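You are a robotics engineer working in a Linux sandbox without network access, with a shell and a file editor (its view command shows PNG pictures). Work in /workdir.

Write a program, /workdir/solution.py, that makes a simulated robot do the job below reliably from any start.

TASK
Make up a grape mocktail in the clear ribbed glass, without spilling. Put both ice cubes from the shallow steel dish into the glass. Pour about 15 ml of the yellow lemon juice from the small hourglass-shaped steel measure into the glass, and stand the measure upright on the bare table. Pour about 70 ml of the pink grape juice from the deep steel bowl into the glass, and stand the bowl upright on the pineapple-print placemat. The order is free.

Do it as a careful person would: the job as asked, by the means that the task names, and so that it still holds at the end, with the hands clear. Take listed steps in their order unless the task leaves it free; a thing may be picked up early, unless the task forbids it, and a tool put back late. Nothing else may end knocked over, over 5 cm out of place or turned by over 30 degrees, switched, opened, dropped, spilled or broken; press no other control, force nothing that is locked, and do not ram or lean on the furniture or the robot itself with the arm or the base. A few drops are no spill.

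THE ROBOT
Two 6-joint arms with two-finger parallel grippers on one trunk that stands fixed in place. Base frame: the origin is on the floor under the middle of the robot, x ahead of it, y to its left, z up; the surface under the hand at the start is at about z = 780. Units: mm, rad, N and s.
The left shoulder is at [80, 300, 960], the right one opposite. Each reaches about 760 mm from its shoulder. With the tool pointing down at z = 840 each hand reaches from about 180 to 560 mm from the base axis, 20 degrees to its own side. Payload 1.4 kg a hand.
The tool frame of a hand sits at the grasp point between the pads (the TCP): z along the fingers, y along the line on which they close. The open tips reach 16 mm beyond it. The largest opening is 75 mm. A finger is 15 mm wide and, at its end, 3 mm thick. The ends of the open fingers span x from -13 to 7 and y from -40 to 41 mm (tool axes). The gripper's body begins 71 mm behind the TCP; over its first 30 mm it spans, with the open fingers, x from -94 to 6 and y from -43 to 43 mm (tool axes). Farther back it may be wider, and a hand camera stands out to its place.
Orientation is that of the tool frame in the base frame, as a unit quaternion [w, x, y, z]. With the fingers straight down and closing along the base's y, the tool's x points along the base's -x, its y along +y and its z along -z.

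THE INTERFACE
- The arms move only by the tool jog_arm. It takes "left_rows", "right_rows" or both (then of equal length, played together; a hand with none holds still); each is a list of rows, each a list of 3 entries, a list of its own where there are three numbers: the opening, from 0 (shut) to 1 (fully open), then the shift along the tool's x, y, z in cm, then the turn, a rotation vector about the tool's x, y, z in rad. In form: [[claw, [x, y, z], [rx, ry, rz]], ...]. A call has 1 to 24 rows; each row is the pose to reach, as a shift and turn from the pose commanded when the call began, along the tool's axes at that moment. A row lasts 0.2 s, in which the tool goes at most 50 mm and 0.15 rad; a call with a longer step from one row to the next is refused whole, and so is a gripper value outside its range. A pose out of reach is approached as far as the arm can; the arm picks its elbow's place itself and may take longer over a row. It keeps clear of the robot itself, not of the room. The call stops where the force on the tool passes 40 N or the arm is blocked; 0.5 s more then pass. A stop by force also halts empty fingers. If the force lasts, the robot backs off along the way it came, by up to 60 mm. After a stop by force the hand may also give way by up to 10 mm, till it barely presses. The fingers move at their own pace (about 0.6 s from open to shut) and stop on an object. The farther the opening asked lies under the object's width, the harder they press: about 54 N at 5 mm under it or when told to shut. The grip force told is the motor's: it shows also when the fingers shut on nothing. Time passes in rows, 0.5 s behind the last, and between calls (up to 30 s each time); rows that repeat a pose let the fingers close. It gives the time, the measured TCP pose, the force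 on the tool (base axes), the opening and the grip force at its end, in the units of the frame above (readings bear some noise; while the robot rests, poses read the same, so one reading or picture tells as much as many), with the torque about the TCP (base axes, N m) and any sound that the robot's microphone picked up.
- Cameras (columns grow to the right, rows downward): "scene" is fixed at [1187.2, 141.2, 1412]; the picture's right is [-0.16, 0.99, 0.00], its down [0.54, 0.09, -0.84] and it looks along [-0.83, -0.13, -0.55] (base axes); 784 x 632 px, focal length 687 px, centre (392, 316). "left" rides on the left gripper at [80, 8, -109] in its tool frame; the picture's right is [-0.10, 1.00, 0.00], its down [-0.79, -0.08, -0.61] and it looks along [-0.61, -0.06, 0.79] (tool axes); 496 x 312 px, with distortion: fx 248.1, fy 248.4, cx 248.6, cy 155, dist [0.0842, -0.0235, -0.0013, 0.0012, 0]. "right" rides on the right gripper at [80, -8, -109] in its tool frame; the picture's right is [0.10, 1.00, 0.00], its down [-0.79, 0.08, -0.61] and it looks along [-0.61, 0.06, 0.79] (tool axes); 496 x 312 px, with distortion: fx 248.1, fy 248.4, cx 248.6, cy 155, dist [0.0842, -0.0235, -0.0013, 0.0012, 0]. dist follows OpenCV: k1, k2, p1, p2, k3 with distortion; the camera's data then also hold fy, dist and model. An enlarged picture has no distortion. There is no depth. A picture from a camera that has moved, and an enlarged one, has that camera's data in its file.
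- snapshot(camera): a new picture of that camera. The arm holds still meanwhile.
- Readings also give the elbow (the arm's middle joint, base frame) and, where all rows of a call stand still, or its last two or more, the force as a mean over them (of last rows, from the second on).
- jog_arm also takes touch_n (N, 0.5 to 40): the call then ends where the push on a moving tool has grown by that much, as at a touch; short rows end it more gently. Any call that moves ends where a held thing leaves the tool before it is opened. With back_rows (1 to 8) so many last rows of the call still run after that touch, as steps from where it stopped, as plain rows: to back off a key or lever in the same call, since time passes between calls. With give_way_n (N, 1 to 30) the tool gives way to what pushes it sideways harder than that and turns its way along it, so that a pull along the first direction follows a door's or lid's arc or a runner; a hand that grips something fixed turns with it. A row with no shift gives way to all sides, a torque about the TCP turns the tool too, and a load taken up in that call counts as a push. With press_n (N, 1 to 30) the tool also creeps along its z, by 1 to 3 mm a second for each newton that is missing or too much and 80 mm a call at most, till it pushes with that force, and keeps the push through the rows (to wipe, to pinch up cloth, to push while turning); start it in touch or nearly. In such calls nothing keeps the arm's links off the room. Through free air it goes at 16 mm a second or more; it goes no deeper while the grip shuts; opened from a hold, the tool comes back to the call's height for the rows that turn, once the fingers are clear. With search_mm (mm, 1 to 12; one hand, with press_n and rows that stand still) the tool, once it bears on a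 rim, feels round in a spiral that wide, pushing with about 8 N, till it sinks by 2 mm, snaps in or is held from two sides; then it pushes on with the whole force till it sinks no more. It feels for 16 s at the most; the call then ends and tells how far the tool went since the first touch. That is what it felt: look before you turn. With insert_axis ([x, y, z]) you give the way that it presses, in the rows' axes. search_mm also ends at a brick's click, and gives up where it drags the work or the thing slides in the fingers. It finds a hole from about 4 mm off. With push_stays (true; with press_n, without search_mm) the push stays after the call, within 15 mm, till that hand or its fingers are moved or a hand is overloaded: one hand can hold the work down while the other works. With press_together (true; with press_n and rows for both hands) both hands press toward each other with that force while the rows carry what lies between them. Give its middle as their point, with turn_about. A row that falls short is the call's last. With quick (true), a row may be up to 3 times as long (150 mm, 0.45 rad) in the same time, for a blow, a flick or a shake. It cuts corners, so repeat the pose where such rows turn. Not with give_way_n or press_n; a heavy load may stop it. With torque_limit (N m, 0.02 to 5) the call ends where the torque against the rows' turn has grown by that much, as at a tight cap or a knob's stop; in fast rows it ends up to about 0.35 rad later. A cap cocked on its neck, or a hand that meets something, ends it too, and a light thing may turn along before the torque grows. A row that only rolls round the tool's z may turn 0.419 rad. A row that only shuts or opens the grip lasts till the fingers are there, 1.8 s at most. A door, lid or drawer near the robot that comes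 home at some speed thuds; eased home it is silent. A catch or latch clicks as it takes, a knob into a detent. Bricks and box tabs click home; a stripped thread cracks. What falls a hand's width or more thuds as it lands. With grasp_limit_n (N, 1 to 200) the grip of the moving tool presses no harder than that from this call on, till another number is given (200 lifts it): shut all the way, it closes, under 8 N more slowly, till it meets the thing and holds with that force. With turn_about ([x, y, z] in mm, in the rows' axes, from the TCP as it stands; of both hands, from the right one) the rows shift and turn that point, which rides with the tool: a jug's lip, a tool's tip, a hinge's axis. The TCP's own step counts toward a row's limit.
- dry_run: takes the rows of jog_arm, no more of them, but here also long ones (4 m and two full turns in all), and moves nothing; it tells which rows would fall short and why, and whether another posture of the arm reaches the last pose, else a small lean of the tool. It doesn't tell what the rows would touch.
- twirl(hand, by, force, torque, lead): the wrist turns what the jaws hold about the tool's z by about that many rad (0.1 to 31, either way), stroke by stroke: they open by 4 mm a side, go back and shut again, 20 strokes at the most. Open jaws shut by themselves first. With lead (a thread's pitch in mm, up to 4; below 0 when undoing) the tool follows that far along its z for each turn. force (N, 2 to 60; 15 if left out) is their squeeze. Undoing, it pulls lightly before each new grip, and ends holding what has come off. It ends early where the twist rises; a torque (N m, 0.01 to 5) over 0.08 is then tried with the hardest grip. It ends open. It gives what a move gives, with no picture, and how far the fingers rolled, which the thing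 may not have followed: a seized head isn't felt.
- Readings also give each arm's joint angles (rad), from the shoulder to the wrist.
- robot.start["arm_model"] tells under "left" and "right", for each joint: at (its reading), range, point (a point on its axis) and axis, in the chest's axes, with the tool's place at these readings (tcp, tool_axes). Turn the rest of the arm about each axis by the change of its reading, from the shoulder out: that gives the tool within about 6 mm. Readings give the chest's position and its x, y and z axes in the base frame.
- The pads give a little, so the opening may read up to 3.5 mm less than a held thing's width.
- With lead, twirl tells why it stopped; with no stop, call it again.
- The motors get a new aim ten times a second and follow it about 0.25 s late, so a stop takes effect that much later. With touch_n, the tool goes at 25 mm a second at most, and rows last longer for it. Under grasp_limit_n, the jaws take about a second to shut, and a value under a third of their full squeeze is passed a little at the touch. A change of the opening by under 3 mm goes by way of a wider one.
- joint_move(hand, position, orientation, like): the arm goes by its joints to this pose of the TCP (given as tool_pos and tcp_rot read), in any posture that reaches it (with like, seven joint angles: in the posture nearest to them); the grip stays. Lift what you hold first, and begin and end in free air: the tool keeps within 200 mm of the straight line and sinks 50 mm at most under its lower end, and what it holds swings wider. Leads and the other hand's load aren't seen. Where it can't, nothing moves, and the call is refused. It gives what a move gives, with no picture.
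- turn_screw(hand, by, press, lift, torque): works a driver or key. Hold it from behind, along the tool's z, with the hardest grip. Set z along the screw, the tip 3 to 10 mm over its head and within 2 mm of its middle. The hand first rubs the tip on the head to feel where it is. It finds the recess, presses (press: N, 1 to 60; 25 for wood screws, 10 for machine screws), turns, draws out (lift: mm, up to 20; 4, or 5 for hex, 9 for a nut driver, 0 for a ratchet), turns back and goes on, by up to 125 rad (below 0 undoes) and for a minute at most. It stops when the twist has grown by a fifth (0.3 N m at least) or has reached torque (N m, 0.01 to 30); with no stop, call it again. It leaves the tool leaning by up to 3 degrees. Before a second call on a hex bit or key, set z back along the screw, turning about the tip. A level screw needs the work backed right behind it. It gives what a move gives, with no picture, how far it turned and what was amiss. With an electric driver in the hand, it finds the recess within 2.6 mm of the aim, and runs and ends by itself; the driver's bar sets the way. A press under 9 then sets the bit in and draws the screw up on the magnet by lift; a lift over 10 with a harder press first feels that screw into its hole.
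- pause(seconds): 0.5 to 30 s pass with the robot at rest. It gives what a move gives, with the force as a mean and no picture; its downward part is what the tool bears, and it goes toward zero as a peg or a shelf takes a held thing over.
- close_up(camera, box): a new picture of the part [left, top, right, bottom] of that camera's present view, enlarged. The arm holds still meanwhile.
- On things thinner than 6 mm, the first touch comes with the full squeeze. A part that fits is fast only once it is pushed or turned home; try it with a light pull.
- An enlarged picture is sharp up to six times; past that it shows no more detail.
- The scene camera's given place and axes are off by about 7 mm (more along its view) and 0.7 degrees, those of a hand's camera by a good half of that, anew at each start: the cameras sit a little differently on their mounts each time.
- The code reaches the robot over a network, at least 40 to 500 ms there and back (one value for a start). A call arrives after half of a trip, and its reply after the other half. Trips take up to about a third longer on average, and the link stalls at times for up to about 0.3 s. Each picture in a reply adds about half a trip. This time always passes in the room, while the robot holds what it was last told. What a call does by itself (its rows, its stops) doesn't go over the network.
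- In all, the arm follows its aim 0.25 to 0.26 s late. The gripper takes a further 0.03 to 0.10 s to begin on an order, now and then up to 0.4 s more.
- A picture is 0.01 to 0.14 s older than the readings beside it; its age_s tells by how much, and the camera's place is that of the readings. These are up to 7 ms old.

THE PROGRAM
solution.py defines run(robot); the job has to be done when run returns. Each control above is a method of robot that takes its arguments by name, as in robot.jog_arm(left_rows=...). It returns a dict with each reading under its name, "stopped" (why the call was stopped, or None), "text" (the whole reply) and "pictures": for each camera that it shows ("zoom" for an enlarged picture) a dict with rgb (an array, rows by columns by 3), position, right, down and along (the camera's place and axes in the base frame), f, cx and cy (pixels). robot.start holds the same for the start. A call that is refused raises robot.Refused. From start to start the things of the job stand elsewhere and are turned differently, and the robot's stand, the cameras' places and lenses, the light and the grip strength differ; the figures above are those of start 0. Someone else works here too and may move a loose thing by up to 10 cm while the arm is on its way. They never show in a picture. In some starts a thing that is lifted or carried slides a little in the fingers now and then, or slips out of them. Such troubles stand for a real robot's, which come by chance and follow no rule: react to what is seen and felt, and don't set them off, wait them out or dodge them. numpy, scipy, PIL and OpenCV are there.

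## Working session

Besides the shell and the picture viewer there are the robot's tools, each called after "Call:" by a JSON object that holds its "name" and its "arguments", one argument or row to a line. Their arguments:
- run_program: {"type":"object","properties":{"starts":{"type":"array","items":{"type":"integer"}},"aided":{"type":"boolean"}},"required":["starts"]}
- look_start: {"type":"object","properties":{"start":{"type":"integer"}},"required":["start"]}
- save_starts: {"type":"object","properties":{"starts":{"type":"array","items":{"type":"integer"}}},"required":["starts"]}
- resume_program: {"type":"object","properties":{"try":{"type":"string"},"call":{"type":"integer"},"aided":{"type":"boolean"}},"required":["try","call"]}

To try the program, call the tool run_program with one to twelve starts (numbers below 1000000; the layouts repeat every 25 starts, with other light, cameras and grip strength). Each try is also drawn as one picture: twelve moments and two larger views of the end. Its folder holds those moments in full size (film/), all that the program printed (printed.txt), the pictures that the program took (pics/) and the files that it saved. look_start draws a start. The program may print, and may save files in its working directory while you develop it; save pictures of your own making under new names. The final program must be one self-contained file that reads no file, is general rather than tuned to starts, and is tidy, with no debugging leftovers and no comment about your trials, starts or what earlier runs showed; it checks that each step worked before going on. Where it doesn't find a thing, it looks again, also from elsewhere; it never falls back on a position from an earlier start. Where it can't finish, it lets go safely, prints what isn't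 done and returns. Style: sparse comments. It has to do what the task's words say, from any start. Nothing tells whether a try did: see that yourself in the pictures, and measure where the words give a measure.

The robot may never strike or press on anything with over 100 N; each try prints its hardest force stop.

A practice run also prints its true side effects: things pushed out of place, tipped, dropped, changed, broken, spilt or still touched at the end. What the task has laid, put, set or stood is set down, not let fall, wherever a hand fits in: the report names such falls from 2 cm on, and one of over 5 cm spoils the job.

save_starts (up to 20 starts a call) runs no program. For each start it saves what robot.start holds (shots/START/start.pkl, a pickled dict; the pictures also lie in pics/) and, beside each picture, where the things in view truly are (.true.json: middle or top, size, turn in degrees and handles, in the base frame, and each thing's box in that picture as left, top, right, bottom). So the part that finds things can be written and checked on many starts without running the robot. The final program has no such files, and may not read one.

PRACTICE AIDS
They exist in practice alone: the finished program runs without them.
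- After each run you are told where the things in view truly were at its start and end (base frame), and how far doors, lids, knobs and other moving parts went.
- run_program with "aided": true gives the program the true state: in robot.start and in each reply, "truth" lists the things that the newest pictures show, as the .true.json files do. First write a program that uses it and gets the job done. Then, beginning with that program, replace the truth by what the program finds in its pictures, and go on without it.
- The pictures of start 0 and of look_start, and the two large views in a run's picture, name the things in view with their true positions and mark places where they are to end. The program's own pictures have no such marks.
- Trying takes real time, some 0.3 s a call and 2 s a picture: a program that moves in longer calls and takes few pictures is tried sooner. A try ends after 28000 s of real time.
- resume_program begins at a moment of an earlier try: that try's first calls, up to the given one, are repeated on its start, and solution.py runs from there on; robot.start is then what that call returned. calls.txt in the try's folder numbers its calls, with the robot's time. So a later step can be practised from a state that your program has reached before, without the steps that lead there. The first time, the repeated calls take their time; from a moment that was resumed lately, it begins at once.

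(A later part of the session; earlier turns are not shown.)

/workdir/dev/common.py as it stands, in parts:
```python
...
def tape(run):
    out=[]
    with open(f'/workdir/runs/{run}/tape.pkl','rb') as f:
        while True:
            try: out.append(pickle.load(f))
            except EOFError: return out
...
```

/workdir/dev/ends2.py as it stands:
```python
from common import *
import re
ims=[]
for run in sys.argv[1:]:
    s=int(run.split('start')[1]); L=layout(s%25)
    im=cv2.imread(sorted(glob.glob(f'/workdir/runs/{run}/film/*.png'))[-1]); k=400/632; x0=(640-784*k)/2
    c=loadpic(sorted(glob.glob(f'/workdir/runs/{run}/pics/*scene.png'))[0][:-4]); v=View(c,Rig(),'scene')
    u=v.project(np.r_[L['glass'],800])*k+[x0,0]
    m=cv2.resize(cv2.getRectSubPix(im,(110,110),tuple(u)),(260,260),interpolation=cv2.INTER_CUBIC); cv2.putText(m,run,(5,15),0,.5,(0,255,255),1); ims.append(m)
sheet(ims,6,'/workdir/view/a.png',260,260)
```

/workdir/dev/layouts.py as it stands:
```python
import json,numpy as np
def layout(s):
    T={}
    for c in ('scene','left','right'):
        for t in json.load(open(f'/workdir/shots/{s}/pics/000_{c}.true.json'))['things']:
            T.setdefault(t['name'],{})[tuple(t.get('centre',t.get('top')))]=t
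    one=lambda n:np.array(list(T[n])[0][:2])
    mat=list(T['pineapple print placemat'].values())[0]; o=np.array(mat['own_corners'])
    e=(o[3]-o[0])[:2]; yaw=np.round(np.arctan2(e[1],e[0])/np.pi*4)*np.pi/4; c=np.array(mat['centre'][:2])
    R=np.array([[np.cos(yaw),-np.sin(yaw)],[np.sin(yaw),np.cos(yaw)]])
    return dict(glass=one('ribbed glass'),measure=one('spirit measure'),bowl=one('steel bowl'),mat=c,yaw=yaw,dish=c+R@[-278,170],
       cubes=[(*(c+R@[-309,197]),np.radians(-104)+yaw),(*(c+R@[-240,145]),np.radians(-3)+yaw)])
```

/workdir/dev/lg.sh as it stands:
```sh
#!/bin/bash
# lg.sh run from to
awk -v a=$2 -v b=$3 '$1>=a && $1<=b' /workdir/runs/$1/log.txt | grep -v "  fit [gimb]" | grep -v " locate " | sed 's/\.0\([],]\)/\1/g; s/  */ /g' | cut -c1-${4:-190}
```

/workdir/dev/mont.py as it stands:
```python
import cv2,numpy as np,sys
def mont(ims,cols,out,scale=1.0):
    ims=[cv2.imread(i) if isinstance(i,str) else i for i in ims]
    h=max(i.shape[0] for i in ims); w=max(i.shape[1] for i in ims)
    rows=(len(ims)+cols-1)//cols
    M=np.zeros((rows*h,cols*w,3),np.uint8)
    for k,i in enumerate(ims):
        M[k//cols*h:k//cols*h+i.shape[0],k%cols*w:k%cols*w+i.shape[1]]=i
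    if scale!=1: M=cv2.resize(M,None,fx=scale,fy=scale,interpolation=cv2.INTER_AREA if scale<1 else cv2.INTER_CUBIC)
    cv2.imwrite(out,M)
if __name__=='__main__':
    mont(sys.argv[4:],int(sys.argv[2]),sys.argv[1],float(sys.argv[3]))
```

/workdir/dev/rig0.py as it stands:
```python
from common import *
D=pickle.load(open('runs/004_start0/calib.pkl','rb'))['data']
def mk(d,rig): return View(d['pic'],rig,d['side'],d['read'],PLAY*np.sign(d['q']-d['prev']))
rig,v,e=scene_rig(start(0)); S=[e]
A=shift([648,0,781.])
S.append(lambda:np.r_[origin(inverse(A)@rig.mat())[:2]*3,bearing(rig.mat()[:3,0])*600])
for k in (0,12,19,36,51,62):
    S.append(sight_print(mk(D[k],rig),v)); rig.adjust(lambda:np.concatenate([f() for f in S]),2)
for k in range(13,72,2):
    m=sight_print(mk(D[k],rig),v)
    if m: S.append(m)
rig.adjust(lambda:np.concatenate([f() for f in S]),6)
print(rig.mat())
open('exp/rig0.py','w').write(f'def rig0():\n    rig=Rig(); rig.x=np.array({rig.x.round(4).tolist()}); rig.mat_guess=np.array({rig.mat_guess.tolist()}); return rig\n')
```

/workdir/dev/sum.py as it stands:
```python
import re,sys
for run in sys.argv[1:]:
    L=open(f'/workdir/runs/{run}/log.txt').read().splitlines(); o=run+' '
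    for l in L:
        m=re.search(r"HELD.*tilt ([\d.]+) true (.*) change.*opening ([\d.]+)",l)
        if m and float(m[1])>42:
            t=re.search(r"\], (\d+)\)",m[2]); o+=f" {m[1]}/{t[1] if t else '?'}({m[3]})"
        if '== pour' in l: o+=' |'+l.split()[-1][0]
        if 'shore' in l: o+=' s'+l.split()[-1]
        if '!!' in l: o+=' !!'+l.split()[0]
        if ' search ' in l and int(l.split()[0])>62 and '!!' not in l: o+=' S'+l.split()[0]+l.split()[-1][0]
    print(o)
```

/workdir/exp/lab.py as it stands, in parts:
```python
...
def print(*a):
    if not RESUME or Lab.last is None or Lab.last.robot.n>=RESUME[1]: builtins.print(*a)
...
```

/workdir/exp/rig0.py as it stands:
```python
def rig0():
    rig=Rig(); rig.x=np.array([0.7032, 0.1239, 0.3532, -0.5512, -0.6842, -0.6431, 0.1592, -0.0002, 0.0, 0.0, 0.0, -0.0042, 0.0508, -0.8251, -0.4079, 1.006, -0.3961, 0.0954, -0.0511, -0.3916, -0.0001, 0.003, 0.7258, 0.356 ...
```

Call:
{"name": "run_program", "arguments": {
  "starts": [132,120,124,127,116,141,126,135,155,131],
  "aided": true
}}

```text
start 132: the program ran to its end; ended at 444 s after 286 calls; force stops 0; side effects: none; picture: runs/048_start132/film.png
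truly, at the start (base frame, mm): ice cube middle [389.0, 147.0, 792.0], turned -104.0 degrees; ribbed glass middle [409.0, -108.0, 838.0], turned -79.0 degrees; ice cube middle [458.0, 95.0, 792.0], turned -3.0 degrees; spirit measure middle [485.0, -209.0, 824.0], turned 116.0 degrees; dark wooden table top [720.0, -50.0, 780.0], turned -90.0 degrees; steel bowl middle [654.0, -70.0, 812.0], turned 156.0 degrees; pineapple print placemat middle [698.0, -50.0, 781.0], its own corners [[518.0, 210.0, 781.0], [518.0, -310.0, 781.0], [878.0, -310.0, 781.0], [878.0, 210.0, 781.0]], 100% lying open; black grape middle [560.0, 341.0, 791.0], turned 67.0 degrees; black grape middle [565.0, 314.0, 790.0], turned -174.0 degrees; black grape middle [574.0, 290.0, 791.0], turned -83.0 degrees; ice dish middle [420.0, 120.0, 798.0], turned -90.0 degrees; black grape middle [578.0, 357.0, 790.0], turned 144.0 degrees; black grape middle [606.0, 286.0, 791.0], turned 39.0 degrees; black grape middle [607.0, 319.0, 791.0], turned 119.0 degrees; black grape middle [605.0, 345.0, 790.0], turned -19.0 degrees; grape dish middle [610.0, 325.0, 798.0], turned -90.0 degrees
truly, at the end (base frame, mm): ribbed glass middle [409.0, -108.0, 838.0], turned -79.0 degrees; spirit measure middle [458.0, -194.0, 824.0], turned 126.0 degrees; dark wooden table top [720.0, -50.0, 780.0], turned -90.0 degrees; steel bowl middle [656.0, -70.0, 812.0], turned 161.0 degrees; pineapple print placemat middle [698.0, -50.0, 781.0], its own corners [[518.0, 210.0, 781.0], [518.0, -310.0, 781.0], [878.0, -310.0, 781.0], [878.0, 210.0, 781.0]], 100% lying open; lemon half middle [575.0, -595.0, 813.0], turned -90.0 degrees; lemon half middle [610.0, -665.0, 811.0], turned 10.0 degrees; lemon half middle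 [665.0, -600.0, 814.0], turned -40.0 degrees; mint sprig middle [564.0, -756.0, 799.0], turned -105.0 degrees; wooden board middle [630.0, -680.0, 788.0], turned -90.0 degrees; ice dish middle [420.0, 120.0, 798.0], turned -90.0 degrees
truly, parts that move: kitchen scale tare button slides from 0 (shut) to 2 (open) mm: -0 at the start, -0 to -0 on the way, -0 at the end

start 120: the program ran to its end; ended at 431 s after 263 calls; force stops 0; side effects: none; picture: runs/048_start120/film.png
truly, at the start (base frame, mm): ice cube middle [389.0, 147.0, 792.0], turned -104.0 degrees; ribbed glass middle [360.0, -141.0, 838.0], turned 117.0 degrees; ice cube middle [458.0, 95.0, 792.0], turned -3.0 degrees; spirit measure middle [453.0, -385.0, 824.0], turned 44.0 degrees; dark wooden table top [720.0, -50.0, 780.0], turned -90.0 degrees; steel bowl middle [710.0, -87.0, 812.0], turned -30.0 degrees; pineapple print placemat middle [698.0, -50.0, 781.0], its own corners [[518.0, 210.0, 781.0], [518.0, -310.0, 781.0], [878.0, -310.0, 781.0], [878.0, 210.0, 781.0]], 100% lying open; black grape middle [560.0, 341.0, 791.0], turned 67.0 degrees; black grape middle [565.0, 314.0, 790.0], turned -174.0 degrees; black grape middle [574.0, 290.0, 791.0], turned -83.0 degrees; ice dish middle [420.0, 120.0, 798.0], turned -90.0 degrees; black grape middle [578.0, 357.0, 790.0], turned 144.0 degrees; black grape middle [606.0, 286.0, 791.0], turned 39.0 degrees; black grape middle [607.0, 319.0, 791.0], turned 119.0 degrees; black grape middle [605.0, 345.0, 790.0], turned -19.0 degrees; grape dish middle [610.0, 325.0, 798.0], turned -90.0 degrees
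truly, at the end (base frame, mm): ribbed glass middle [360.0, -141.0, 838.0], turned 117.0 degrees; spirit measure middle [439.0, -387.0, 824.0], turned 42.0 degrees; dark wooden table top [720.0, -50.0, 780.0], turned -90.0 degrees; steel bowl middle [710.0, -85.0, 812.0], turned -31.0 degrees; pineapple print placemat middle [698.0, -50.0, 781.0], its own corners [[518.0, 210.0, 781.0], [518.0, -310.0, 781.0], [878.0, -310.0, 781.0], [878.0, 210.0, 781.0]], 100% lying open; lemon half middle [575.0, -595.0, 813.0], turned -90.0 degrees; sugar spoon middle [608.0, 438.0, 784.0], turned 2.0 degrees; black grape middle [560.0, 341.0, 791.0], turned 67.0 degrees; black grape middle [578.0, 357.0, 790.0], turned 144.0 degrees; black grape middle [565.0, 314.0, 790.0], turned -174.0 degrees; black grape middle [600.0, 372.0, 790.0], turned 12.0 degrees; black grape middle [605.0, 345.0, 790.0], turned -19.0 degrees; lemon half middle [610.0, -665.0, 811.0], turned 10.0 degrees; black grape middle [574.0, 290.0, 791.0], turned -83.0 degrees; grape dish middle [610.0, 325.0, 798.0], turned -90.0 degrees; black grape middle [632.0, 367.0, 791.0], turned -5.0 degrees
truly, parts that move: kitchen scale tare button slides from 0 (shut) to 2 (open) mm: -0 at the start, -0 to -0 on the way, -0 at the end

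start 124: the program ran to its end; ended at 742 s after 374 calls; force stops 0; side effects: none; picture: runs/048_start124/film.png
truly, at the start (base frame, mm): ice cube middle [389.0, 147.0, 792.0], turned -104.0 degrees; ribbed glass middle [388.0, -106.0, 838.0], turned -98.0 degrees; ice cube middle [458.0, 95.0, 792.0], turned -3.0 degrees; spirit measure middle [397.0, -240.0, 824.0], turned -28.0 degrees; dark wooden table top [720.0, -50.0, 780.0], turned -90.0 degrees; steel bowl middle [692.0, 84.0, 812.0], turned 11.0 degrees; pineapple print placemat middle [698.0, -50.0, 781.0], its own corners [[518.0, 210.0, 781.0], [518.0, -310.0, 781.0], [878.0, -310.0, 781.0], [878.0, 210.0, 781.0]], 100% lying open; black grape middle [560.0, 341.0, 791.0], turned 67.0 degrees; black grape middle [565.0, 314.0, 790.0], turned -174.0 degrees; black grape middle [574.0, 290.0, 791.0], turned -83.0 degrees; ice dish middle [420.0, 120.0, 798.0], turned -90.0 degrees; black grape middle [578.0, 357.0, 790.0], turned 144.0 degrees; black grape middle [606.0, 286.0, 791.0], turned 39.0 degrees; black grape middle [607.0, 319.0, 791.0], turned 119.0 degrees; black grape middle [605.0, 345.0, 790.0], turned -19.0 degrees; grape dish middle [610.0, 325.0, 798.0], turned -90.0 degrees
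truly, at the end (base frame, mm): ice cube middle [394.0, -105.0, 818.0], turned -176.0 degrees; ribbed glass middle [388.0, -106.0, 838.0], turned -98.0 degrees; ice cube middle [380.0, -109.0, 834.0], turned -69.0 degrees; spirit measure middle [399.0, -241.0, 824.0], turned -41.0 degrees; dark wooden table top [720.0, -50.0, 780.0], turned -90.0 degrees; steel bowl middle [726.0, 90.0, 812.0], turned -12.0 degrees; pineapple print placemat middle [698.0, -50.0, 781.0], its own corners [[518.0, 210.0, 781.0], [518.0, -310.0, 781.0], [878.0, -310.0, 781.0], [878.0, 210.0, 781.0]], 100% lying open; kitchen scale tare button middle [544.0, 515.0, 799.0], slid to -0.0 (shut 0.0, open 2.0); lemon half middle [575.0, -595.0, 813.0], turned -90.0 degrees; black grape middle [560.0, 341.0, 791.0], turned 67.0 degrees; sugar spoon middle [608.0, 438.0, 784.0], turned 2.0 degrees; black grape middle [578.0, 357.0, 790.0], turned 144.0 degrees; black grape middle [565.0, 314.0, 790.0], turned -174.0 degrees; black grape middle [600.0, 372.0, 790.0], turned 12.0 degrees; black grape middle [605.0, 345.0, 790.0], turned -19.0 degrees; kitchen scale middle [630.0, 570.0, 789.0], turned -90.0 degrees
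truly, parts that move: right table drawer slides from 0 (shut) to 320 (open) mm: 0 at the start, 0 to 0 on the way, 0 at the end; kitchen scale tare button slides from 0 (shut) to 2 (open) mm: -0 at the start, -0 to -0 on the way, -0 at the end; blender speed dial turns from 0 (shut) to 120 (open) degrees: 0 at the start, 0 to 0 on the way, 0 at the end
221 !! take the left arm was stopped in row 24 (left hand): the held thing left the tool; the commanded pose is now the me
259 !! come_above the bowl has slid in the fingers
299 !! come_above the left arm was stopped in row 8 (left hand): the held thing left the tool; the commanded pose is now the mea
The bowl has slipped out of the fingers; juice may have been spilt.

start 127: the program ran to its end; ended at 436 s after 265 calls; force stops 0; side effects: none; picture: runs/048_start127/film.png
truly, at the start (base frame, mm): ice cube middle [389.0, 147.0, 792.0], turned -104.0 degrees; ribbed glass middle [395.0, -97.0, 838.0], turned 144.0 degrees; ice cube middle [458.0, 95.0, 792.0], turned -3.0 degrees; spirit measure middle [375.0, -303.0, 824.0], turned 62.0 degrees; dark wooden table top [720.0, -50.0, 780.0], turned -90.0 degrees; steel bowl middle [736.0, -25.0, 812.0], turned -121.0 degrees; pineapple print placemat middle [698.0, -50.0, 781.0], its own corners [[518.0, 210.0, 781.0], [518.0, -310.0, 781.0], [878.0, -310.0, 781.0], [878.0, 210.0, 781.0]], 100% lying open; black grape middle [560.0, 341.0, 791.0], turned 67.0 degrees; black grape middle [565.0, 314.0, 790.0], turned -174.0 degrees; black grape middle [574.0, 290.0, 791.0], turned -83.0 degrees; ice dish middle [420.0, 120.0, 798.0], turned -90.0 degrees; black grape middle [578.0, 357.0, 790.0], turned 144.0 degrees; black grape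 middle [606.0, 286.0, 791.0], turned 39.0 degrees; black grape middle [607.0, 319.0, 791.0], turned 119.0 degrees; black grape middle [605.0, 345.0, 790.0], turned -19.0 degrees; grape dish middle [610.0, 325.0, 798.0], turned -90.0 degrees
truly, at the end (base frame, mm): ice cube middle [402.0, -100.0, 816.0], turned 13.0 degrees; ribbed glass middle [395.0, -97.0, 838.0], turned 144.0 degrees; ice cube middle [388.0, -100.0, 836.0], turned 13.0 degrees; spirit measure middle [375.0, -304.0, 824.0], turned 62.0 degrees; dark wooden table top [720.0, -50.0, 780.0], turned -90.0 degrees; steel bowl middle [717.0, -24.0, 812.0], turned -134.0 degrees; pineapple print placemat middle [698.0, -50.0, 781.0], its own corners [[518.0, 210.0, 781.0], [518.0, -310.0, 781.0], [878.0, -310.0, 781.0], [878.0, 210.0, 781.0]], 100% lying open; kitchen scale tare button middle [544.0, 515.0, 799.0], slid to -0.0 (shut 0.0, open 2.0); lemon half middle [575.0, -595.0, 813.0], turned -90.0 degrees; black grape middle [560.0, 341.0, 791.0], turned 67.0 degrees; sugar spoon middle [608.0, 438.0, 784.0], turned 2.0 degrees; black grape middle [578.0, 357.0, 790.0], turned 144.0 degrees; black grape middle [565.0, 314.0, 790.0], turned -174.0 degrees; black grape middle [600.0, 372.0, 790.0], turned 12.0 degrees; black grape middle [605.0, 345.0, 790.0], turned -19.0 degrees; kitchen scale middle [630.0, 570.0, 789.0], turned -90.0 degrees
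truly, parts that move: kitchen scale tare button slides from 0 (shut) to 2 (open) mm: -0 at the start, -0 to -0 on the way, -0 at the end; blender speed dial turns from 0 (shut) to 120 (open) degrees: 0 at the start, 0 to 0 on the way, 0 at the end

start 116: the program ran to its end; ended at 432 s after 259 calls; force stops 0; side effects: none; picture: runs/048_start116/film.png
truly, at the start (base frame, mm): ice cube middle [379.0, -101.0, 792.0], turned -149.0 degrees; ribbed glass middle [206.0, -234.0, 838.0], turned -90.0 degrees; ice cube middle [391.0, -186.0, 792.0], turned -48.0 degrees; spirit measure middle [16.0, -500.0, 824.0], turned 58.0 degrees; dark wooden table top [474.0, -474.0, 780.0], turned -135.0 degrees; steel bowl middle [595.0, -421.0, 812.0], turned 52.0 degrees; pineapple print placemat middle [458.0, -458.0, 781.0], its own corners [[515.0, -147.0, 781.0], [147.0, -515.0, 781.0], [402.0, -769.0, 781.0], [769.0, -402.0, 781.0]], 100% lying open; ice dish middle [382.0, -141.0, 798.0], turned -135.0 degrees; black grape middle [611.0, -130.0, 791.0], turned -128.0 degrees; black grape middle [631.0, -156.0, 791.0], turned -6.0 degrees; black grape middle [622.0, -106.0, 790.0], turned 141.0 degrees; black grape middle [664.0, -165.0, 790.0], turned -107.0 degrees; black grape middle [655.0, -133.0, 791.0], turned 74.0 degrees; left table drawer middle [507.0, -68.0, 679.0], slid to 0.0 (shut 0.0, open 320.0); grape dish middle [661.0, -131.0, 798.0], turned -135.0 degrees; black grape middle [690.0, -169.0, 790.0], turned 5.0 degrees
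truly, at the end (base frame, mm): ribbed glass middle [206.0, -234.0, 838.0], turned -90.0 degrees; spirit measure middle [32.0, -530.0, 824.0], turned -84.0 degrees; dark wooden table top [474.0, -474.0, 780.0], turned -135.0 degrees; steel bowl middle [595.0, -422.0, 812.0], turned 33.0 degrees; pineapple print placemat middle [458.0, -458.0, 781.0], its own corners [[515.0, -147.0, 781.0], [147.0, -515.0, 781.0], [402.0, -769.0, 781.0], [769.0, -402.0, 781.0]], 100% lying open; ice dish middle [382.0, -141.0, 798.0], turned -135.0 degrees; black grape middle [611.0, -130.0, 791.0], turned -128.0 degrees; black grape middle [631.0, -156.0, 791.0], turned -6.0 degrees; black grape middle [622.0, -106.0, 790.0], turned 141.0 degrees; black grape middle [654.0, -185.0, 791.0], turned 170.0 degrees; black grape middle [655.0, -133.0, 791.0], turned 74.0 degrees; black grape middle [664.0, -165.0, 790.0], turned -107.0 degrees; black grape middle [637.0, -85.0, 791.0], turned 22.0 degrees; grape dish middle [661.0, -131.0, 798.0], turned -135.0 degrees; black grape middle [680.0, -141.0, 791.0], turned -89.0 degrees; black grape middle [690.0, -169.0, 790.0], turned 5.0 degrees
truly, parts that move: left table drawer slides from 0 (shut) to 320 (open) mm: 0 at the start, 0 to 0 on the way, 0 at the end; blender paddle turns from 0 (shut) to 180 (open) degrees: -0 at the start, -0 to -0 on the way, -0 at the end; kitchen scale tare button slides from 0 (shut) to 2 (open) mm: -0 at the start, -0 to -0 on the way, -0 at the end; blender speed dial turns from 0 (shut) to 120 (open) degrees: 0 at the start, 0 to 0 on the way, 0 at the end

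start 141: the program ran to its end; ended at 501 s after 320 calls; force stops 0; side effects: none; picture: runs/048_start141/film.png
truly, at the start (base frame, mm): ice cube middle [379.0, -101.0, 792.0], turned -149.0 degrees; ribbed glass middle [206.0, -234.0, 838.0], turned -88.0 degrees; ice cube middle [391.0, -186.0, 792.0], turned -48.0 degrees; spirit measure middle [16.0, -500.0, 824.0], turned 58.0 degrees; dark wooden table top [474.0, -474.0, 780.0], turned -135.0 degrees; steel bowl middle [595.0, -421.0, 812.0], turned 52.0 degrees; pineapple print placemat middle [458.0, -458.0, 781.0], its own corners [[515.0, -147.0, 781.0], [147.0, -515.0, 781.0], [402.0, -769.0, 781.0], [769.0, -402.0, 781.0]], 100% lying open; ice dish middle [382.0, -141.0, 798.0], turned -135.0 degrees; black grape middle [611.0, -130.0, 791.0], turned -128.0 degrees; black grape middle [631.0, -156.0, 791.0], turned -6.0 degrees; black grape middle [654.0, -185.0, 791.0], turned 170.0 degrees; black grape middle [622.0, -106.0, 790.0], turned 141.0 degrees; black grape middle [664.0, -165.0, 790.0], turned -107.0 degrees; black grape middle [655.0, -133.0, 791.0], turned 74.0 degrees; left table drawer middle [507.0, -68.0, 679.0], slid to 0.0 (shut 0.0, open 320.0); grape dish middle [661.0, -131.0, 798.0], turned -135.0 degrees
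truly, at the end (base frame, mm): ribbed glass middle [206.0, -234.0, 838.0], turned -88.0 degrees; spirit measure middle [46.0, -530.0, 824.0], turned -100.0 degrees; dark wooden table top [474.0, -474.0, 780.0], turned -135.0 degrees; steel bowl middle [598.0, -420.0, 812.0], turned 24.0 degrees; pineapple print placemat middle [458.0, -458.0, 781.0], its own corners [[515.0, -147.0, 781.0], [147.0, -515.0, 781.0], [402.0, -769.0, 781.0], [769.0, -402.0, 781.0]], 100% lying open; ice dish middle [382.0, -141.0, 798.0], turned -135.0 degrees; black grape middle [611.0, -130.0, 791.0], turned -128.0 degrees; black grape middle [631.0, -156.0, 791.0], turned -6.0 degrees; black grape middle [622.0, -106.0, 790.0], turned 141.0 degrees; black grape middle [654.0, -185.0, 791.0], turned 170.0 degrees; black grape middle [655.0, -133.0, 791.0], turned 74.0 degrees; black grape middle [664.0, -165.0, 790.0], turned -107.0 degrees; black grape middle [637.0, -85.0, 791.0], turned 22.0 degrees; grape dish middle [661.0, -131.0, 798.0], turned -135.0 degrees; black grape middle [680.0, -141.0, 791.0], turned -89.0 degrees; black grape middle [690.0, -169.0, 790.0], turned 5.0 degrees
truly, parts that move: left table drawer slides from 0 (shut) to 320 (open) mm: 0 at the start, 0 to 0 on the way, 0 at the end; right table drawer slides from 0 (shut) to 320 (open) mm: 0 at the start, 0 to 0 on the way, 0 at the end; blender speed dial turns from 0 (shut) to 120 (open) degrees: 0 at the start, 0 to 0 on the way, 0 at the end; blender paddle turns from 0 (shut) to 180 (open) degrees: -0 at the start, -0 to -0 on the way, -0 at the end; kitchen scale tare button slides from 0 (shut) to 2 (open) mm: -0 at the start, -0 to -0 on the way, -0 at the end
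133 !! take_cube the right arm was stopped in row 8 (right hand): the held thing left the tool; the commanded pose is now the m
151 !! take_cube an ice cube has been moved
237 !! come_above the measure has slid in the fingers
272 !! come_above the bowl has slid in the fingers

start 126: the program ran to its end; ended at 484 s after 260 calls; force stops 0; side effects: none; picture: runs/048_start126/film.png
truly, at the start (base frame, mm): ice cube middle [389.0, 147.0, 792.0], turned -104.0 degrees; ribbed glass middle [425.0, -120.0, 838.0], turned -104.0 degrees; ice cube middle [458.0, 95.0, 792.0], turned -3.0 degrees; spirit measure middle [407.0, -205.0, 824.0], turned 161.0 degrees; dark wooden table top [720.0, -50.0, 780.0], turned -90.0 degrees; steel bowl middle [780.0, -54.0, 812.0], turned -134.0 degrees; pineapple print placemat middle [698.0, -50.0, 781.0], its own corners [[518.0, 210.0, 781.0], [518.0, -310.0, 781.0], [878.0, -310.0, 781.0], [878.0, 210.0, 781.0]], 100% lying open; black grape middle [560.0, 341.0, 791.0], turned 67.0 degrees; black grape middle [565.0, 314.0, 790.0], turned -174.0 degrees; black grape middle [574.0, 290.0, 791.0], turned -83.0 degrees; ice dish middle [420.0, 120.0, 798.0], turned -90.0 degrees; black grape middle [578.0, 357.0, 790.0], turned 144.0 degrees; black grape middle [606.0, 286.0, 791.0], turned 39.0 degrees; black grape middle [607.0, 319.0, 791.0], turned 119.0 degrees; black grape middle [605.0, 345.0, 790.0], turned -19.0 degrees; grape dish middle [610.0, 325.0, 798.0], turned -90.0 degrees
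truly, at the end (base frame, mm): ribbed glass middle [425.0, -120.0, 838.0], turned -104.0 degrees; ice cube middle [433.0, -116.0, 834.0], turned 14.0 degrees; spirit measure middle [409.0, -205.0, 824.0], turned 165.0 degrees; dark wooden table top [720.0, -50.0, 780.0], turned -90.0 degrees; steel bowl middle [765.0, -53.0, 812.0], turned -147.0 degrees; pineapple print placemat middle [698.0, -50.0, 781.0], its own corners [[518.0, 210.0, 781.0], [518.0, -310.0, 781.0], [878.0, -310.0, 781.0], [878.0, 210.0, 781.0]], 100% lying open; lemon half middle [575.0, -595.0, 813.0], turned -90.0 degrees; black grape middle [560.0, 341.0, 791.0], turned 67.0 degrees; sugar spoon middle [608.0, 438.0, 784.0], turned 2.0 degrees; black grape middle [578.0, 357.0, 790.0], turned 144.0 degrees; black grape middle [565.0, 314.0, 790.0], turned -174.0 degrees; black grape middle [600.0, 372.0, 790.0], turned 12.0 degrees; black grape middle [605.0, 345.0, 790.0], turned -19.0 degrees; kitchen scale middle [630.0, 570.0, 789.0], turned -90.0 degrees; black grape middle [574.0, 290.0, 791.0], turned -83.0 degrees; grape dish middle [610.0, 325.0, 798.0], turned -90.0 degrees
truly, parts that move: kitchen scale tare button slides from 0 (shut) to 2 (open) mm: -0 at the start, -0 to -0 on the way, -0 at the end; blender speed dial turns from 0 (shut) to 120 (open) degrees: 0 at the start, 0 to 0 on the way, 0 at the end

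start 135: the program ran to its end; ended at 460 s after 282 calls; force stops 0; side effects: none; picture: runs/048_start135/film.png
truly, at the start (base frame, mm): ice cube middle [389.0, 147.0, 792.0], turned -104.0 degrees; ribbed glass middle [374.0, -122.0, 838.0], turned -9.0 degrees; ice cube middle [458.0, 95.0, 792.0], turned -3.0 degrees; spirit measure middle [379.0, -274.0, 824.0], turned -12.0 degrees; dark wooden table top [720.0, -50.0, 780.0], turned -90.0 degrees; steel bowl middle [728.0, -177.0, 812.0], turned 170.0 degrees; pineapple print placemat middle [698.0, -50.0, 781.0], its own corners [[518.0, 210.0, 781.0], [518.0, -310.0, 781.0], [878.0, -310.0, 781.0], [878.0, 210.0, 781.0]], 100% lying open; black grape middle [560.0, 341.0, 791.0], turned 67.0 degrees; black grape middle [565.0, 314.0, 790.0], turned -174.0 degrees; black grape middle [574.0, 290.0, 791.0], turned -83.0 degrees; ice dish middle [420.0, 120.0, 798.0], turned -90.0 degrees; black grape middle [578.0, 357.0, 790.0], turned 144.0 degrees; black grape middle [606.0, 286.0, 791.0], turned 39.0 degrees; black grape middle [607.0, 319.0, 791.0], turned 119.0 degrees; black grape middle [605.0, 345.0, 790.0], turned -19.0 degrees; grape dish middle [610.0, 325.0, 798.0], turned -90.0 degrees
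truly, at the end (base frame, mm): ribbed glass middle [374.0, -122.0, 838.0], turned -9.0 degrees; spirit measure middle [376.0, -272.0, 824.0], turned -2.0 degrees; dark wooden table top [720.0, -50.0, 780.0], turned -90.0 degrees; steel bowl middle [726.0, -171.0, 812.0], turned -179.0 degrees; pineapple print placemat middle [698.0, -50.0, 781.0], its own corners [[518.0, 210.0, 781.0], [518.0, -310.0, 781.0], [878.0, -310.0, 781.0], [878.0, 210.0, 781.0]], 100% lying open; lemon half middle [575.0, -595.0, 813.0], turned -90.0 degrees; lemon half middle [610.0, -665.0, 811.0], turned 10.0 degrees; grape dish middle [610.0, 325.0, 798.0], turned -90.0 degrees; lemon half middle [665.0, -600.0, 814.0], turned -40.0 degrees; mint sprig middle [564.0, -756.0, 799.0], turned -105.0 degrees; wooden board middle [630.0, -680.0, 788.0], turned -90.0 degrees; ice dish middle [420.0, 120.0, 798.0], turned -90.0 degrees
truly, parts that move: kitchen scale tare button slides from 0 (shut) to 2 (open) mm: -0 at the start, -0 to -0 on the way, -0 at the end
118 !! take_cube an ice cube has been moved

start 155: the program ran to its end; ended at 537 s after 275 calls; force stops 0; side effects: none; picture: runs/048_start155/film.png
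truly, at the start (base frame, mm): ice cube middle [389.0, 347.0, 792.0], turned -104.0 degrees; ribbed glass middle [358.0, 170.0, 838.0], turned -152.0 degrees; ice cube middle [458.0, 295.0, 792.0], turned -3.0 degrees; spirit measure middle [308.0, -100.0, 824.0], turned 17.0 degrees; dark wooden table top [720.0, 150.0, 780.0], turned -90.0 degrees; steel bowl middle [736.0, 15.0, 812.0], turned -77.0 degrees; pineapple print placemat middle [698.0, 150.0, 781.0], its own corners [[518.0, 410.0, 781.0], [518.0, -110.0, 781.0], [878.0, -110.0, 781.0], [878.0, 410.0, 781.0]], 100% lying open; ice dish middle [420.0, 320.0, 798.0], turned -90.0 degrees; lemon half middle [575.0, -395.0, 813.0], turned -90.0 degrees; black grape middle [574.0, 490.0, 791.0], turned -83.0 degrees; black grape middle [565.0, 514.0, 790.0], turned -174.0 degrees; black grape middle [606.0, 486.0, 791.0], turned 39.0 degrees; black grape middle [560.0, 541.0, 791.0], turned 67.0 degrees; wooden board middle [630.0, -480.0, 788.0], turned -90.0 degrees; mint sprig middle [564.0, -556.0, 799.0], turned -105.0 degrees; black grape middle [607.0, 519.0, 791.0], turned 119.0 degrees
truly, at the end (base frame, mm): ice cube middle [364.0, 167.0, 820.0], turned -119.0 degrees; ribbed glass middle [358.0, 170.0, 838.0], turned -152.0 degrees; ice cube middle [350.0, 172.0, 836.0], turned -9.0 degrees; spirit measure middle [352.0, -71.0, 824.0], turned 32.0 degrees; dark wooden table top [720.0, 150.0, 780.0], turned -90.0 degrees; steel bowl middle [705.0, 30.0, 812.0], turned -75.0 degrees; pineapple print placemat middle [698.0, 150.0, 781.0], its own corners [[518.0, 410.0, 781.0], [518.0, -110.0, 781.0], [878.0, -110.0, 781.0], [878.0, 410.0, 781.0]], 100% lying open; ice dish middle [420.0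, 320.0, 798.0], turned -90.0 degrees; mint sprig middle [564.0, -556.0, 799.0], turned -105.0 degrees; black grape middle [560.0, 541.0, 791.0], turned 67.0 degrees; lemon half middle [575.0, -395.0, 813.0], turned -90.0 degrees; black grape middle [565.0, 514.0, 790.0], turned -174.0 degrees; black grape middle [574.0, 490.0, 791.0], turned -83.0 degrees; lemon half middle [610.0, -465.0, 811.0], turned 10.0 degrees; black grape middle [578.0, 557.0, 790.0], turned 144.0 degrees; black grape middle [606.0, 486.0, 791.0], turned 39.0 degrees
79 !! take_cube an ice cube has been moved

start 131: the program ran to its end; ended at 500 s after 251 calls; force stops 0; side effects: none; picture: runs/048_start131/film.png
truly, at the start (base frame, mm): ice cube middle [339.0, 397.0, 792.0], turned -104.0 degrees; ribbed glass middle [315.0, 188.0, 838.0], turned -45.0 degrees; ice cube middle [408.0, 345.0, 792.0], turned -3.0 degrees; spirit measure middle [239.0, -37.0, 824.0], turned 71.0 degrees; dark wooden table top [670.0, 200.0, 780.0], turned -90.0 degrees; steel bowl middle [684.0, 158.0, 812.0], turned 129.0 degrees; pineapple print placemat middle [648.0, 200.0, 781.0], its own corners [[468.0, 460.0, 781.0], [468.0, -60.0, 781.0], [828.0, -60.0, 781.0], [828.0, 460.0, 781.0]], 100% lying open; ice dish middle [370.0, 370.0, 798.0], turned -90.0 degrees; lemon half middle [525.0, -345.0, 813.0], turned -90.0 degrees; lemon half middle [560.0, -415.0, 811.0], turned 10.0 degrees; lemon half middle [615.0, -350.0, 814.0], turned -40.0 degrees; wooden board middle [580.0, -430.0, 788.0], turned -90.0 degrees; mint sprig middle [514.0, -506.0, 799.0], turned -105.0 degrees; black grape middle [524.0, 540.0, 791.0], turned -83.0 degrees; mint sprig middle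 [580.0, -511.0, 799.0], turned -80.0 degrees; black grape middle [556.0, 536.0, 791.0], turned 39.0 degrees
truly, at the end (base frame, mm): ribbed glass middle [315.0, 188.0, 838.0], turned -45.0 degrees; ice cube middle [311.0, 181.0, 836.0], turned -121.0 degrees; spirit measure middle [297.0, -23.0, 824.0], turned 80.0 degrees; dark wooden table top [670.0, 200.0, 780.0], turned -90.0 degrees; steel bowl middle [682.0, 160.0, 812.0], turned 125.0 degrees; pineapple print placemat middle [648.0, 200.0, 781.0], its own corners [[468.0, 460.0, 781.0], [468.0, -60.0, 781.0], [828.0, -60.0, 781.0], [828.0, 460.0, 781.0]], 100% lying open; mint sprig middle [514.0, -506.0, 799.0], turned -105.0 degrees; lemon half middle [525.0, -345.0, 813.0], turned -90.0 degrees; lemon half middle [560.0, -415.0, 811.0], turned 10.0 degrees; mint sprig middle [580.0, -511.0, 799.0], turned -80.0 degrees; ice dish middle [370.0, 370.0, 798.0], turned -90.0 degrees; wooden board middle [580.0, -430.0, 788.0], turned -90.0 degrees; lemon half middle [615.0, -350.0, 814.0], turned -40.0 degrees; mint sprig middle [645.0, -491.0, 799.0], turned -55.0 degrees; grape dish middle [560.0, 575.0, 798.0], turned -90.0 degrees; black grape middle [586.0, 553.0, 790.0], turned -62.0 degrees
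truly, parts that move: kitchen scale tare button slides from 0 (shut) to 2 (open) mm: -0 at the start, -0 to -0 on the way, -0 at the end
```

```bash
cd /workdir; python - <<'E'
import glob
open('solution.py','w').write(''.join(open(f).read() for f in sorted(glob.glob('src/*.py'))).rstrip()+'\n')
E
cd dev; R=$(ls ../runs | grep ^048_); python sum.py $R; python ends2.py $R
```

```text
048_start116  |m 56.4/59(23.6) s-0.03 s0.88 |b 57.4/57(5.2) s0.22 s0.64
048_start120  |m 56.9/57(22.7) s0.11 s0.54 |b 55.5/56(5.1) s0.27 s0.78
048_start124  |m 56.1/56(21.6) s0.07 s0.90 !!221 S225b |b !!259 |b !!299 S305b |b 58.5/56(5.2) s0.36 s0.64
048_start126  |m 56.7/57(22.3) s0.05 s0.91 |b 54.3/54(6.5) s0.28 s0.84
048_start127  |m 56.6/56(22.3) s0.01 s0.89 |b 56.9/57(6.0) s0.31 s0.68
048_start131  |m 56.1/57(24.1) s0.06 s0.64 |b 57.1/57(5.6) s0.08 s0.75
048_start132  |m 56.7/57(23.8) s0.24 s0.52 |b 56.7/56(6.1) s0.21 s0.86
048_start135  !!118 |m 56.8/57(22.2) s0.19 s0.42 |b 56.0/56(6.0) s0.18 s0.94
048_start141  S65m S69b !!133 !!151 |m 56.2/56(22.6) !!237 s0.07 s0.70 |b !!272 |b 58.2/57(5.0) s0.14 s0.74
048_start155  !!79 |m 57.4/58(22.4) s0.13 s0.63 |b 56.0/56(5.5) s0.33 s0.59
```

View /workdir/view/a.png

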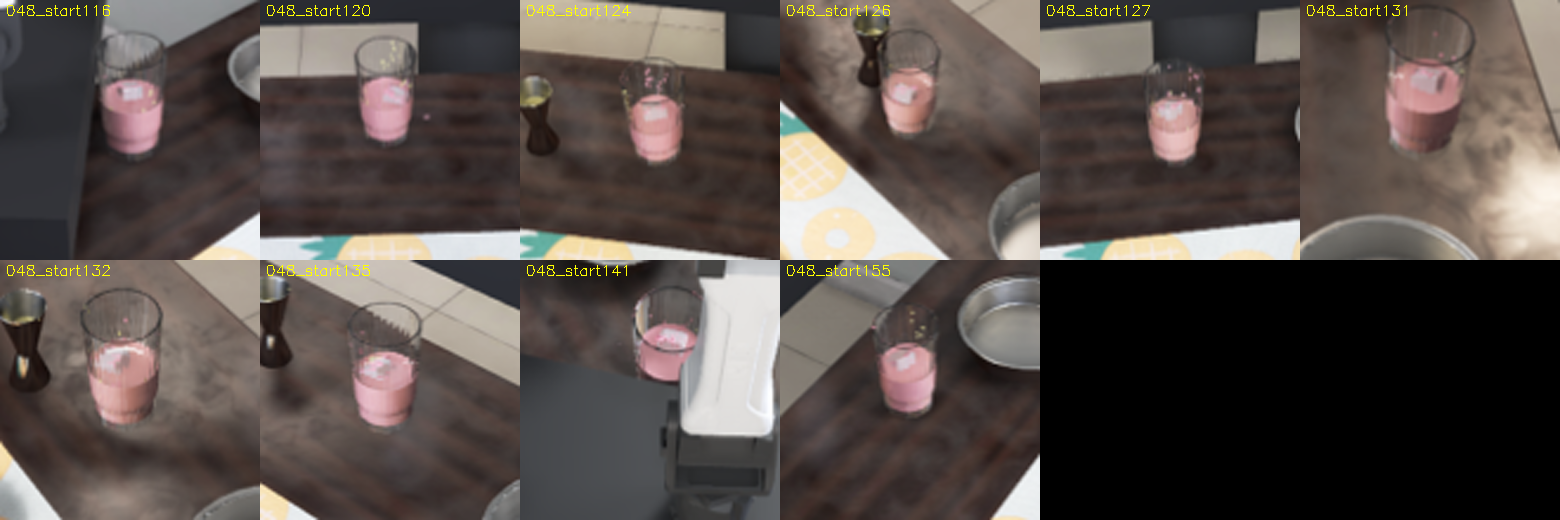

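```bash
cd /workdir/dev; ./lg.sh 048_start124 205 345 | cut -c1-210; python - <<'E'
from common import *
T=tape('048_start124')
for n in range(218,340):
    name,kw,r=T[n]
    if name in('jog_arm','joint_move') and ('left_rows' in kw or 'hand' in kw) and r['left_opening']<29:
        t=[(t['centre'],t['tilt']) for t in r.get('truth') or [] if 'steel bowl' in t['name']]
        print(n,name,len(kw.get('left_rows',[])),r['clock'],r['left_opening'],r['left_grasp_force'],r['left_tool_pos'],t,(r['stopped'] or '')[:50])
print(T[221][2]['text'][:700])
E
```

```text
 207 396 above 0 16 left [-0.4 0.7 1.1 0.7 0.2 1.2]
 220 423 grip 30 -> 30.4 miss [0.4 0.2 0.2]
 221 426 !! take Trouble the left arm was stopped in row 24 (left hand): the held thing left the tool; the commanded pose is now the measured one ['take', 'grip_gently', 'send']
 222 428 == add_juice bowl
 225 428 search bowl
 228 428 == take bowl
 229 438 plan left grip [ 55.6 0. -20.1] axis [-4.2 5.7 -7. ]
 232 449 elsewhere right True
 235 454 above 0 16 left [-0.5 0.8 1.1 0.4 0. 0.8]
 245 475 grip 0 -> 5.6 miss [2.5 0.5 1.8]
 246 477 == pour bowl
 249 480 fit_held [('scene', 248), ('left', 249)] 20.7 False
 250 488 elsewhere right True
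 251 488 fit_held [('scene', 248), ('left', 249), ('right', 251)] 20.0 False
 252 493 elsewhere right True
 253 493 fit_held [('scene', 248), ('left', 249), ('right', 251), ('right', 253)] 6.4 False
 256 500 elsewhere right True
 259 500 fit_held [('scene', 258), ('left', 259)] 35.4 True
 259 500 HELD [683.3 82. 894.6] tilt 35.4 true [([691, 76, 895], 35)] change [ -5.6 -2.3 -70.3] [ -4.5 -36.2 10.1] opening 2.8 dz 24
 259 500 !! come_above Moved the bowl has slid in the fingers ['come_above', 'check_hold']
 260 516 grip 0 -> 2.8 miss [5.5 0.9 6.9]
 261 519 == add_juice bowl
 261 519 == stand bowl
 265 528 above 0 16 left [-0.6 0.7 1.5 -0.3 -0.4 1.2]
 268 533 fit_held [('scene', 267), ('left', 268)] 1.1 True
 268 533 HELD [689.6 83.3 842.6] tilt 1.1 true [([698, 78, 843], 1)] change [ 0.7 -1.1 -1.7] [-0.1 -1. 0.5] opening 2.8 dz 24
 276 549 grip 30 -> 30.4 miss [ 0.8 -1.9 3.5]
 280 554 == take bowl
 281 561 plan left grip [ 55.6 0. -20.1] axis [-4.2 5.7 -7. ]
 284 572 elsewhere right True
 287 577 above 0 16 left [-0.5 0.8 1.1 0.5 0. 0.8]
 296 596 grip 0 -> 5.6 miss [ 0.3 -0.3 0.4]
 297 598 == pour bowl
 299 602 !! come_above Trouble the left arm was stopped in row 8 (left hand): the held thing left the tool; the commanded pose is now the measured one ['come_above', 'rise', 'follow', 'send'
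 300 604 grip 0 -> 0.0 miss [10.5 -4.6 18.8]
 301 605 grip 10 -> 10.0 miss [10.8 -4.1 19. ]
 301 605 == add_juice bowl
 304 609 elsewhere left True
 305 609 search bowl
 308 609 == take bowl
 309 616 plan left grip [ 55.6 0. -20.1] axis [-4.2 -5.7 -7. ]
 312 622 above 0 16 left [-0.3 0.8 1. 0.6 -0.3 -1.1]
 325 648 grip 0 -> 5.6 miss [3.1 4.6 2.9]
 326 650 == pour bowl
 333 661 above 0 16 left [-1. 0.1 2. 0.3 -0.3 -1.1]
 335 661 fit_held [('scene', 334), ('left', 335)] 2.7 True
 335 661 HELD [ 286. -132.3 947.3] tilt 2.8 true [([292, -135, 947], 3)] change [-0.6 -0.1 -6.3] [ 2.8 -1.9 0.3] opening 5.6 dz 5
 339 672 fit_held [('scene', 338), ('left', 339)] 29.9 True
 339 672 HELD [ 298.2 -128.1 926.6] tilt 30.0 true [([305, -131, 926], 30)] change [-1.1 1.1 -0.4] [ 0.3 -0.3 -1.7] opening 5.6 dz 5
218 jog_arm 24 420.0 6.4 7.9 [640.0, 80.5, 837.2] [([697.0, 79.0, 812.0], 1)] stopped in row 24 (left hand): the held thing left
219 joint_move 0 421.2 6.4 8.1 [640.2, 79.7, 837.5] [([698.0, 79.0, 812.0], 1)] 
243 jog_arm 24 471.1 6.4 3.4 [647.1, 54.5, 830.6] [([698.0, 78.0, 813.0], 1)] 
244 jog_arm 4 473.3 5.6 32.4 [647.4, 54.6, 830.6] [([699.0, 79.0, 813.0], 1)] 
245 jog_arm 2 474.7 5.6 53.8 [647.4, 54.5, 830.8] [([699.0, 79.0, 813.0], 1)] 
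246 jog_arm 6 477.1 5.6 53.4 [649.6, 54.4, 855.2] [([700.0, 78.0, 835.0], 1)] 
247 jog_arm 9 480.0 2.8 54.2 [650.8, 55.7, 976.8] [([691.0, 77.0, 896.0], 34)] 
260 jog_arm 2 516.0 2.8 54.4 [651.5, 55.0, 976.6] [([691.0, 76.0, 895.0], 35)] 
261 jog_arm 8 518.8 2.8 54.0 [588.0, 83.9, 1055.0] [([627.0, 106.0, 973.0], 36)] 
263 jog_arm 12 528.4 2.8 53.5 [626.1, 38.0, 1001.2] [([698.0, 80.0, 958.0], 1)] 
266 jog_arm 9 533.0 2.8 53.9 [625.5, 36.2, 887.2] [([698.0, 78.0, 843.0], 1)] 
269 jog_arm 4 538.5 2.4 54.2 [625.5, 35.7, 869.0] [([696.0, 73.0, 817.0], 8)] 
270 jog_arm 1 539.6 2.4 54.2 [626.6, 39.3, 867.3] [([696.0, 76.0, 816.0], 7)] 
271 jog_arm 1 540.8 2.4 54.3 [628.2, 38.6, 866.6] [([698.0, 76.0, 816.0], 7)] 
272 jog_arm 1 541.9 2.4 54.3 [627.6, 38.6, 866.4] [([698.0, 76.0, 816.0], 6)] 
273 jog_arm 1 543.1 2.4 54.0 [626.7, 39.1, 865.0] [([698.0, 77.0, 815.0], 5)] 
274 jog_arm 4 544.9 2.4 54.0 [627.2, 39.2, 862.6] [([699.0, 77.0, 815.0], 5)] 
275 jog_arm 2 546.4 2.4 54.2 [625.7, 37.8, 854.7] [([700.0, 78.0, 812.0], 0)] 
294 jog_arm 24 593.2 6.4 7.7 [646.7, 51.6, 831.0] [([698.0, 75.0, 813.0], 1)] 
295 jog_arm 4 595.2 6.0 31.6 [646.8, 51.7, 831.0] [([698.0, 75.0, 813.0], 1)] 
296 jog_arm 2 596.5 5.6 53.6 [646.8, 51.7, 831.0] [([698.0, 75.0, 813.0], 1)] 
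297 jog_arm 5 598.5 5.6 54.5 [649.0, 51.7, 854.0] [([699.0, 75.0, 833.0], 1)] 
298 jog_arm 9 601.2 0.0 41.6 [657.7, 48.1, 967.6] [([726.0, 88.0, 812.0], 0)] stopped in row 8 (left hand): the held thing left 
299 joint_move 0 602.3 0.0 41.4 [666.6, 46.5, 983.3] [([726.0, 88.0, 812.0], 0)] 
300 jog_arm 2 603.7 0.0 41.6 [668.2, 44.4, 987.5] [([726.0, 88.0, 812.0], 0)] 
301 jog_arm 2 605.4 10.0 0.1 [668.3, 44.7, 987.6] [([726.0, 88.0, 812.0], 0)] 
323 jog_arm 24 644.6 6.0 39.1 [688.5, 131.5, 833.2] [([728.0, 92.0, 813.0], 2)] 
324 jog_arm 4 646.6 6.0 31.7 [688.6, 131.7, 833.2] [([728.0, 92.0, 813.0], 2)] 
325 jog_arm 2 648.0 5.6 54.1 [688.8, 131.7, 833.3] [([728.0, 92.0, 813.0], 2)] 
326 jog_arm 6 650.2 5.6 54.2 [689.5, 130.8, 856.6] [([729.0, 92.0, 835.0], 2)] 
327 jog_arm 9 653.1 5.6 54.2 [689.3, 130.7, 973.6] [([728.0, 92.0, 953.0], 2)] 
328 jog_arm 14 656.9 5.6 54.2 [515.7, -22.1, 971.1] [([539.0, -69.0, 949.0], 3)] 
329 jog_arm 14 660.6 5.6 54.1 [291.2, -83.7, 973.7] [([293.0, -135.0, 947.0], 3)] 
336 jog_arm 7 668.6 5.6 53.6 [291.6, -80.4, 916.8] [([295.0, -132.0, 891.0], 0)] 
337 jog_arm 13 672.2 5.6 53.9 [310.2, -76.2, 940.6] [([305.0, -131.0, 926.0], 30)] 
clock: 425.5
left_tool_pos: [603.1, 82.8, 875.6]
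left_tcp_rot: [0.339, 0.707, 0.619, 0.033]
left_wrist_force: [9.4, -3.9, -1.3]
left_torque: [-0.01, 0.04, 0.06]
left_opening: 30.4
left_grasp_force: 0.0
left_joint angles: [0.384, 0.77, 0.0, 1.33, 0.38, 1.337, -1.237]
left_elbow: [248.9, 224.0, 1150.1]
right_tool_pos: [334.8, -488.1, 1019.3]
right_tcp_rot: [0.208, 0.29, 0.932, -0.066]
right_wrist_force: [-0.1, 0.2, -0.2]
right_torque: [0.03, -0.01, -0.01]
right_opening: 63.6
right_grasp_force: 0.1
right_joint angles: [-0.599, 0.002, 0.0, 1.684, 1.016, 1.574, 0.003]
right_elbow: [76.9, -311.2, 1224.0]
left joints allow a turn about the tool's z of: [0.698, -3.316]
chest position: [-0.0, 0.1, 96
```

```bash
cd /workdir; ls; ls src; wc -l src/*.py; grep -n "grip_gently\|grasp_limit" src/*.py
```

```text
build.sh
dev
exp
pics
runs
shots
solution.py
src
src_017
src_019
src_024
src_028
src_029
src_031
src_036
src_041
start0
view
00_base.py
05_things.py
10_kin.py
20_view.py
30_find.py
40_plan.py
50_arm.py
60_body.py
70_scout.py
80_job.py
  109 src/00_base.py
  120 src/05_things.py
  136 src/10_kin.py
  246 src/20_view.py
  197 src/30_find.py
  221 src/40_plan.py
  120 src/50_arm.py
  201 src/60_body.py
  165 src/70_scout.py
  372 src/80_job.py
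 1887 total
src/50_arm.py:114:    def grip_gently(self, narrowest):
src/50_arm.py:117:        self.send([self.aim] * int(way), shutting_by=way, grasp_limit_n=200)
src/80_job.py:119:            arm.grip(0, grasp_limit_n=20)
src/80_job.py:226:            arm.grip_gently(vessel.widths[0])
```

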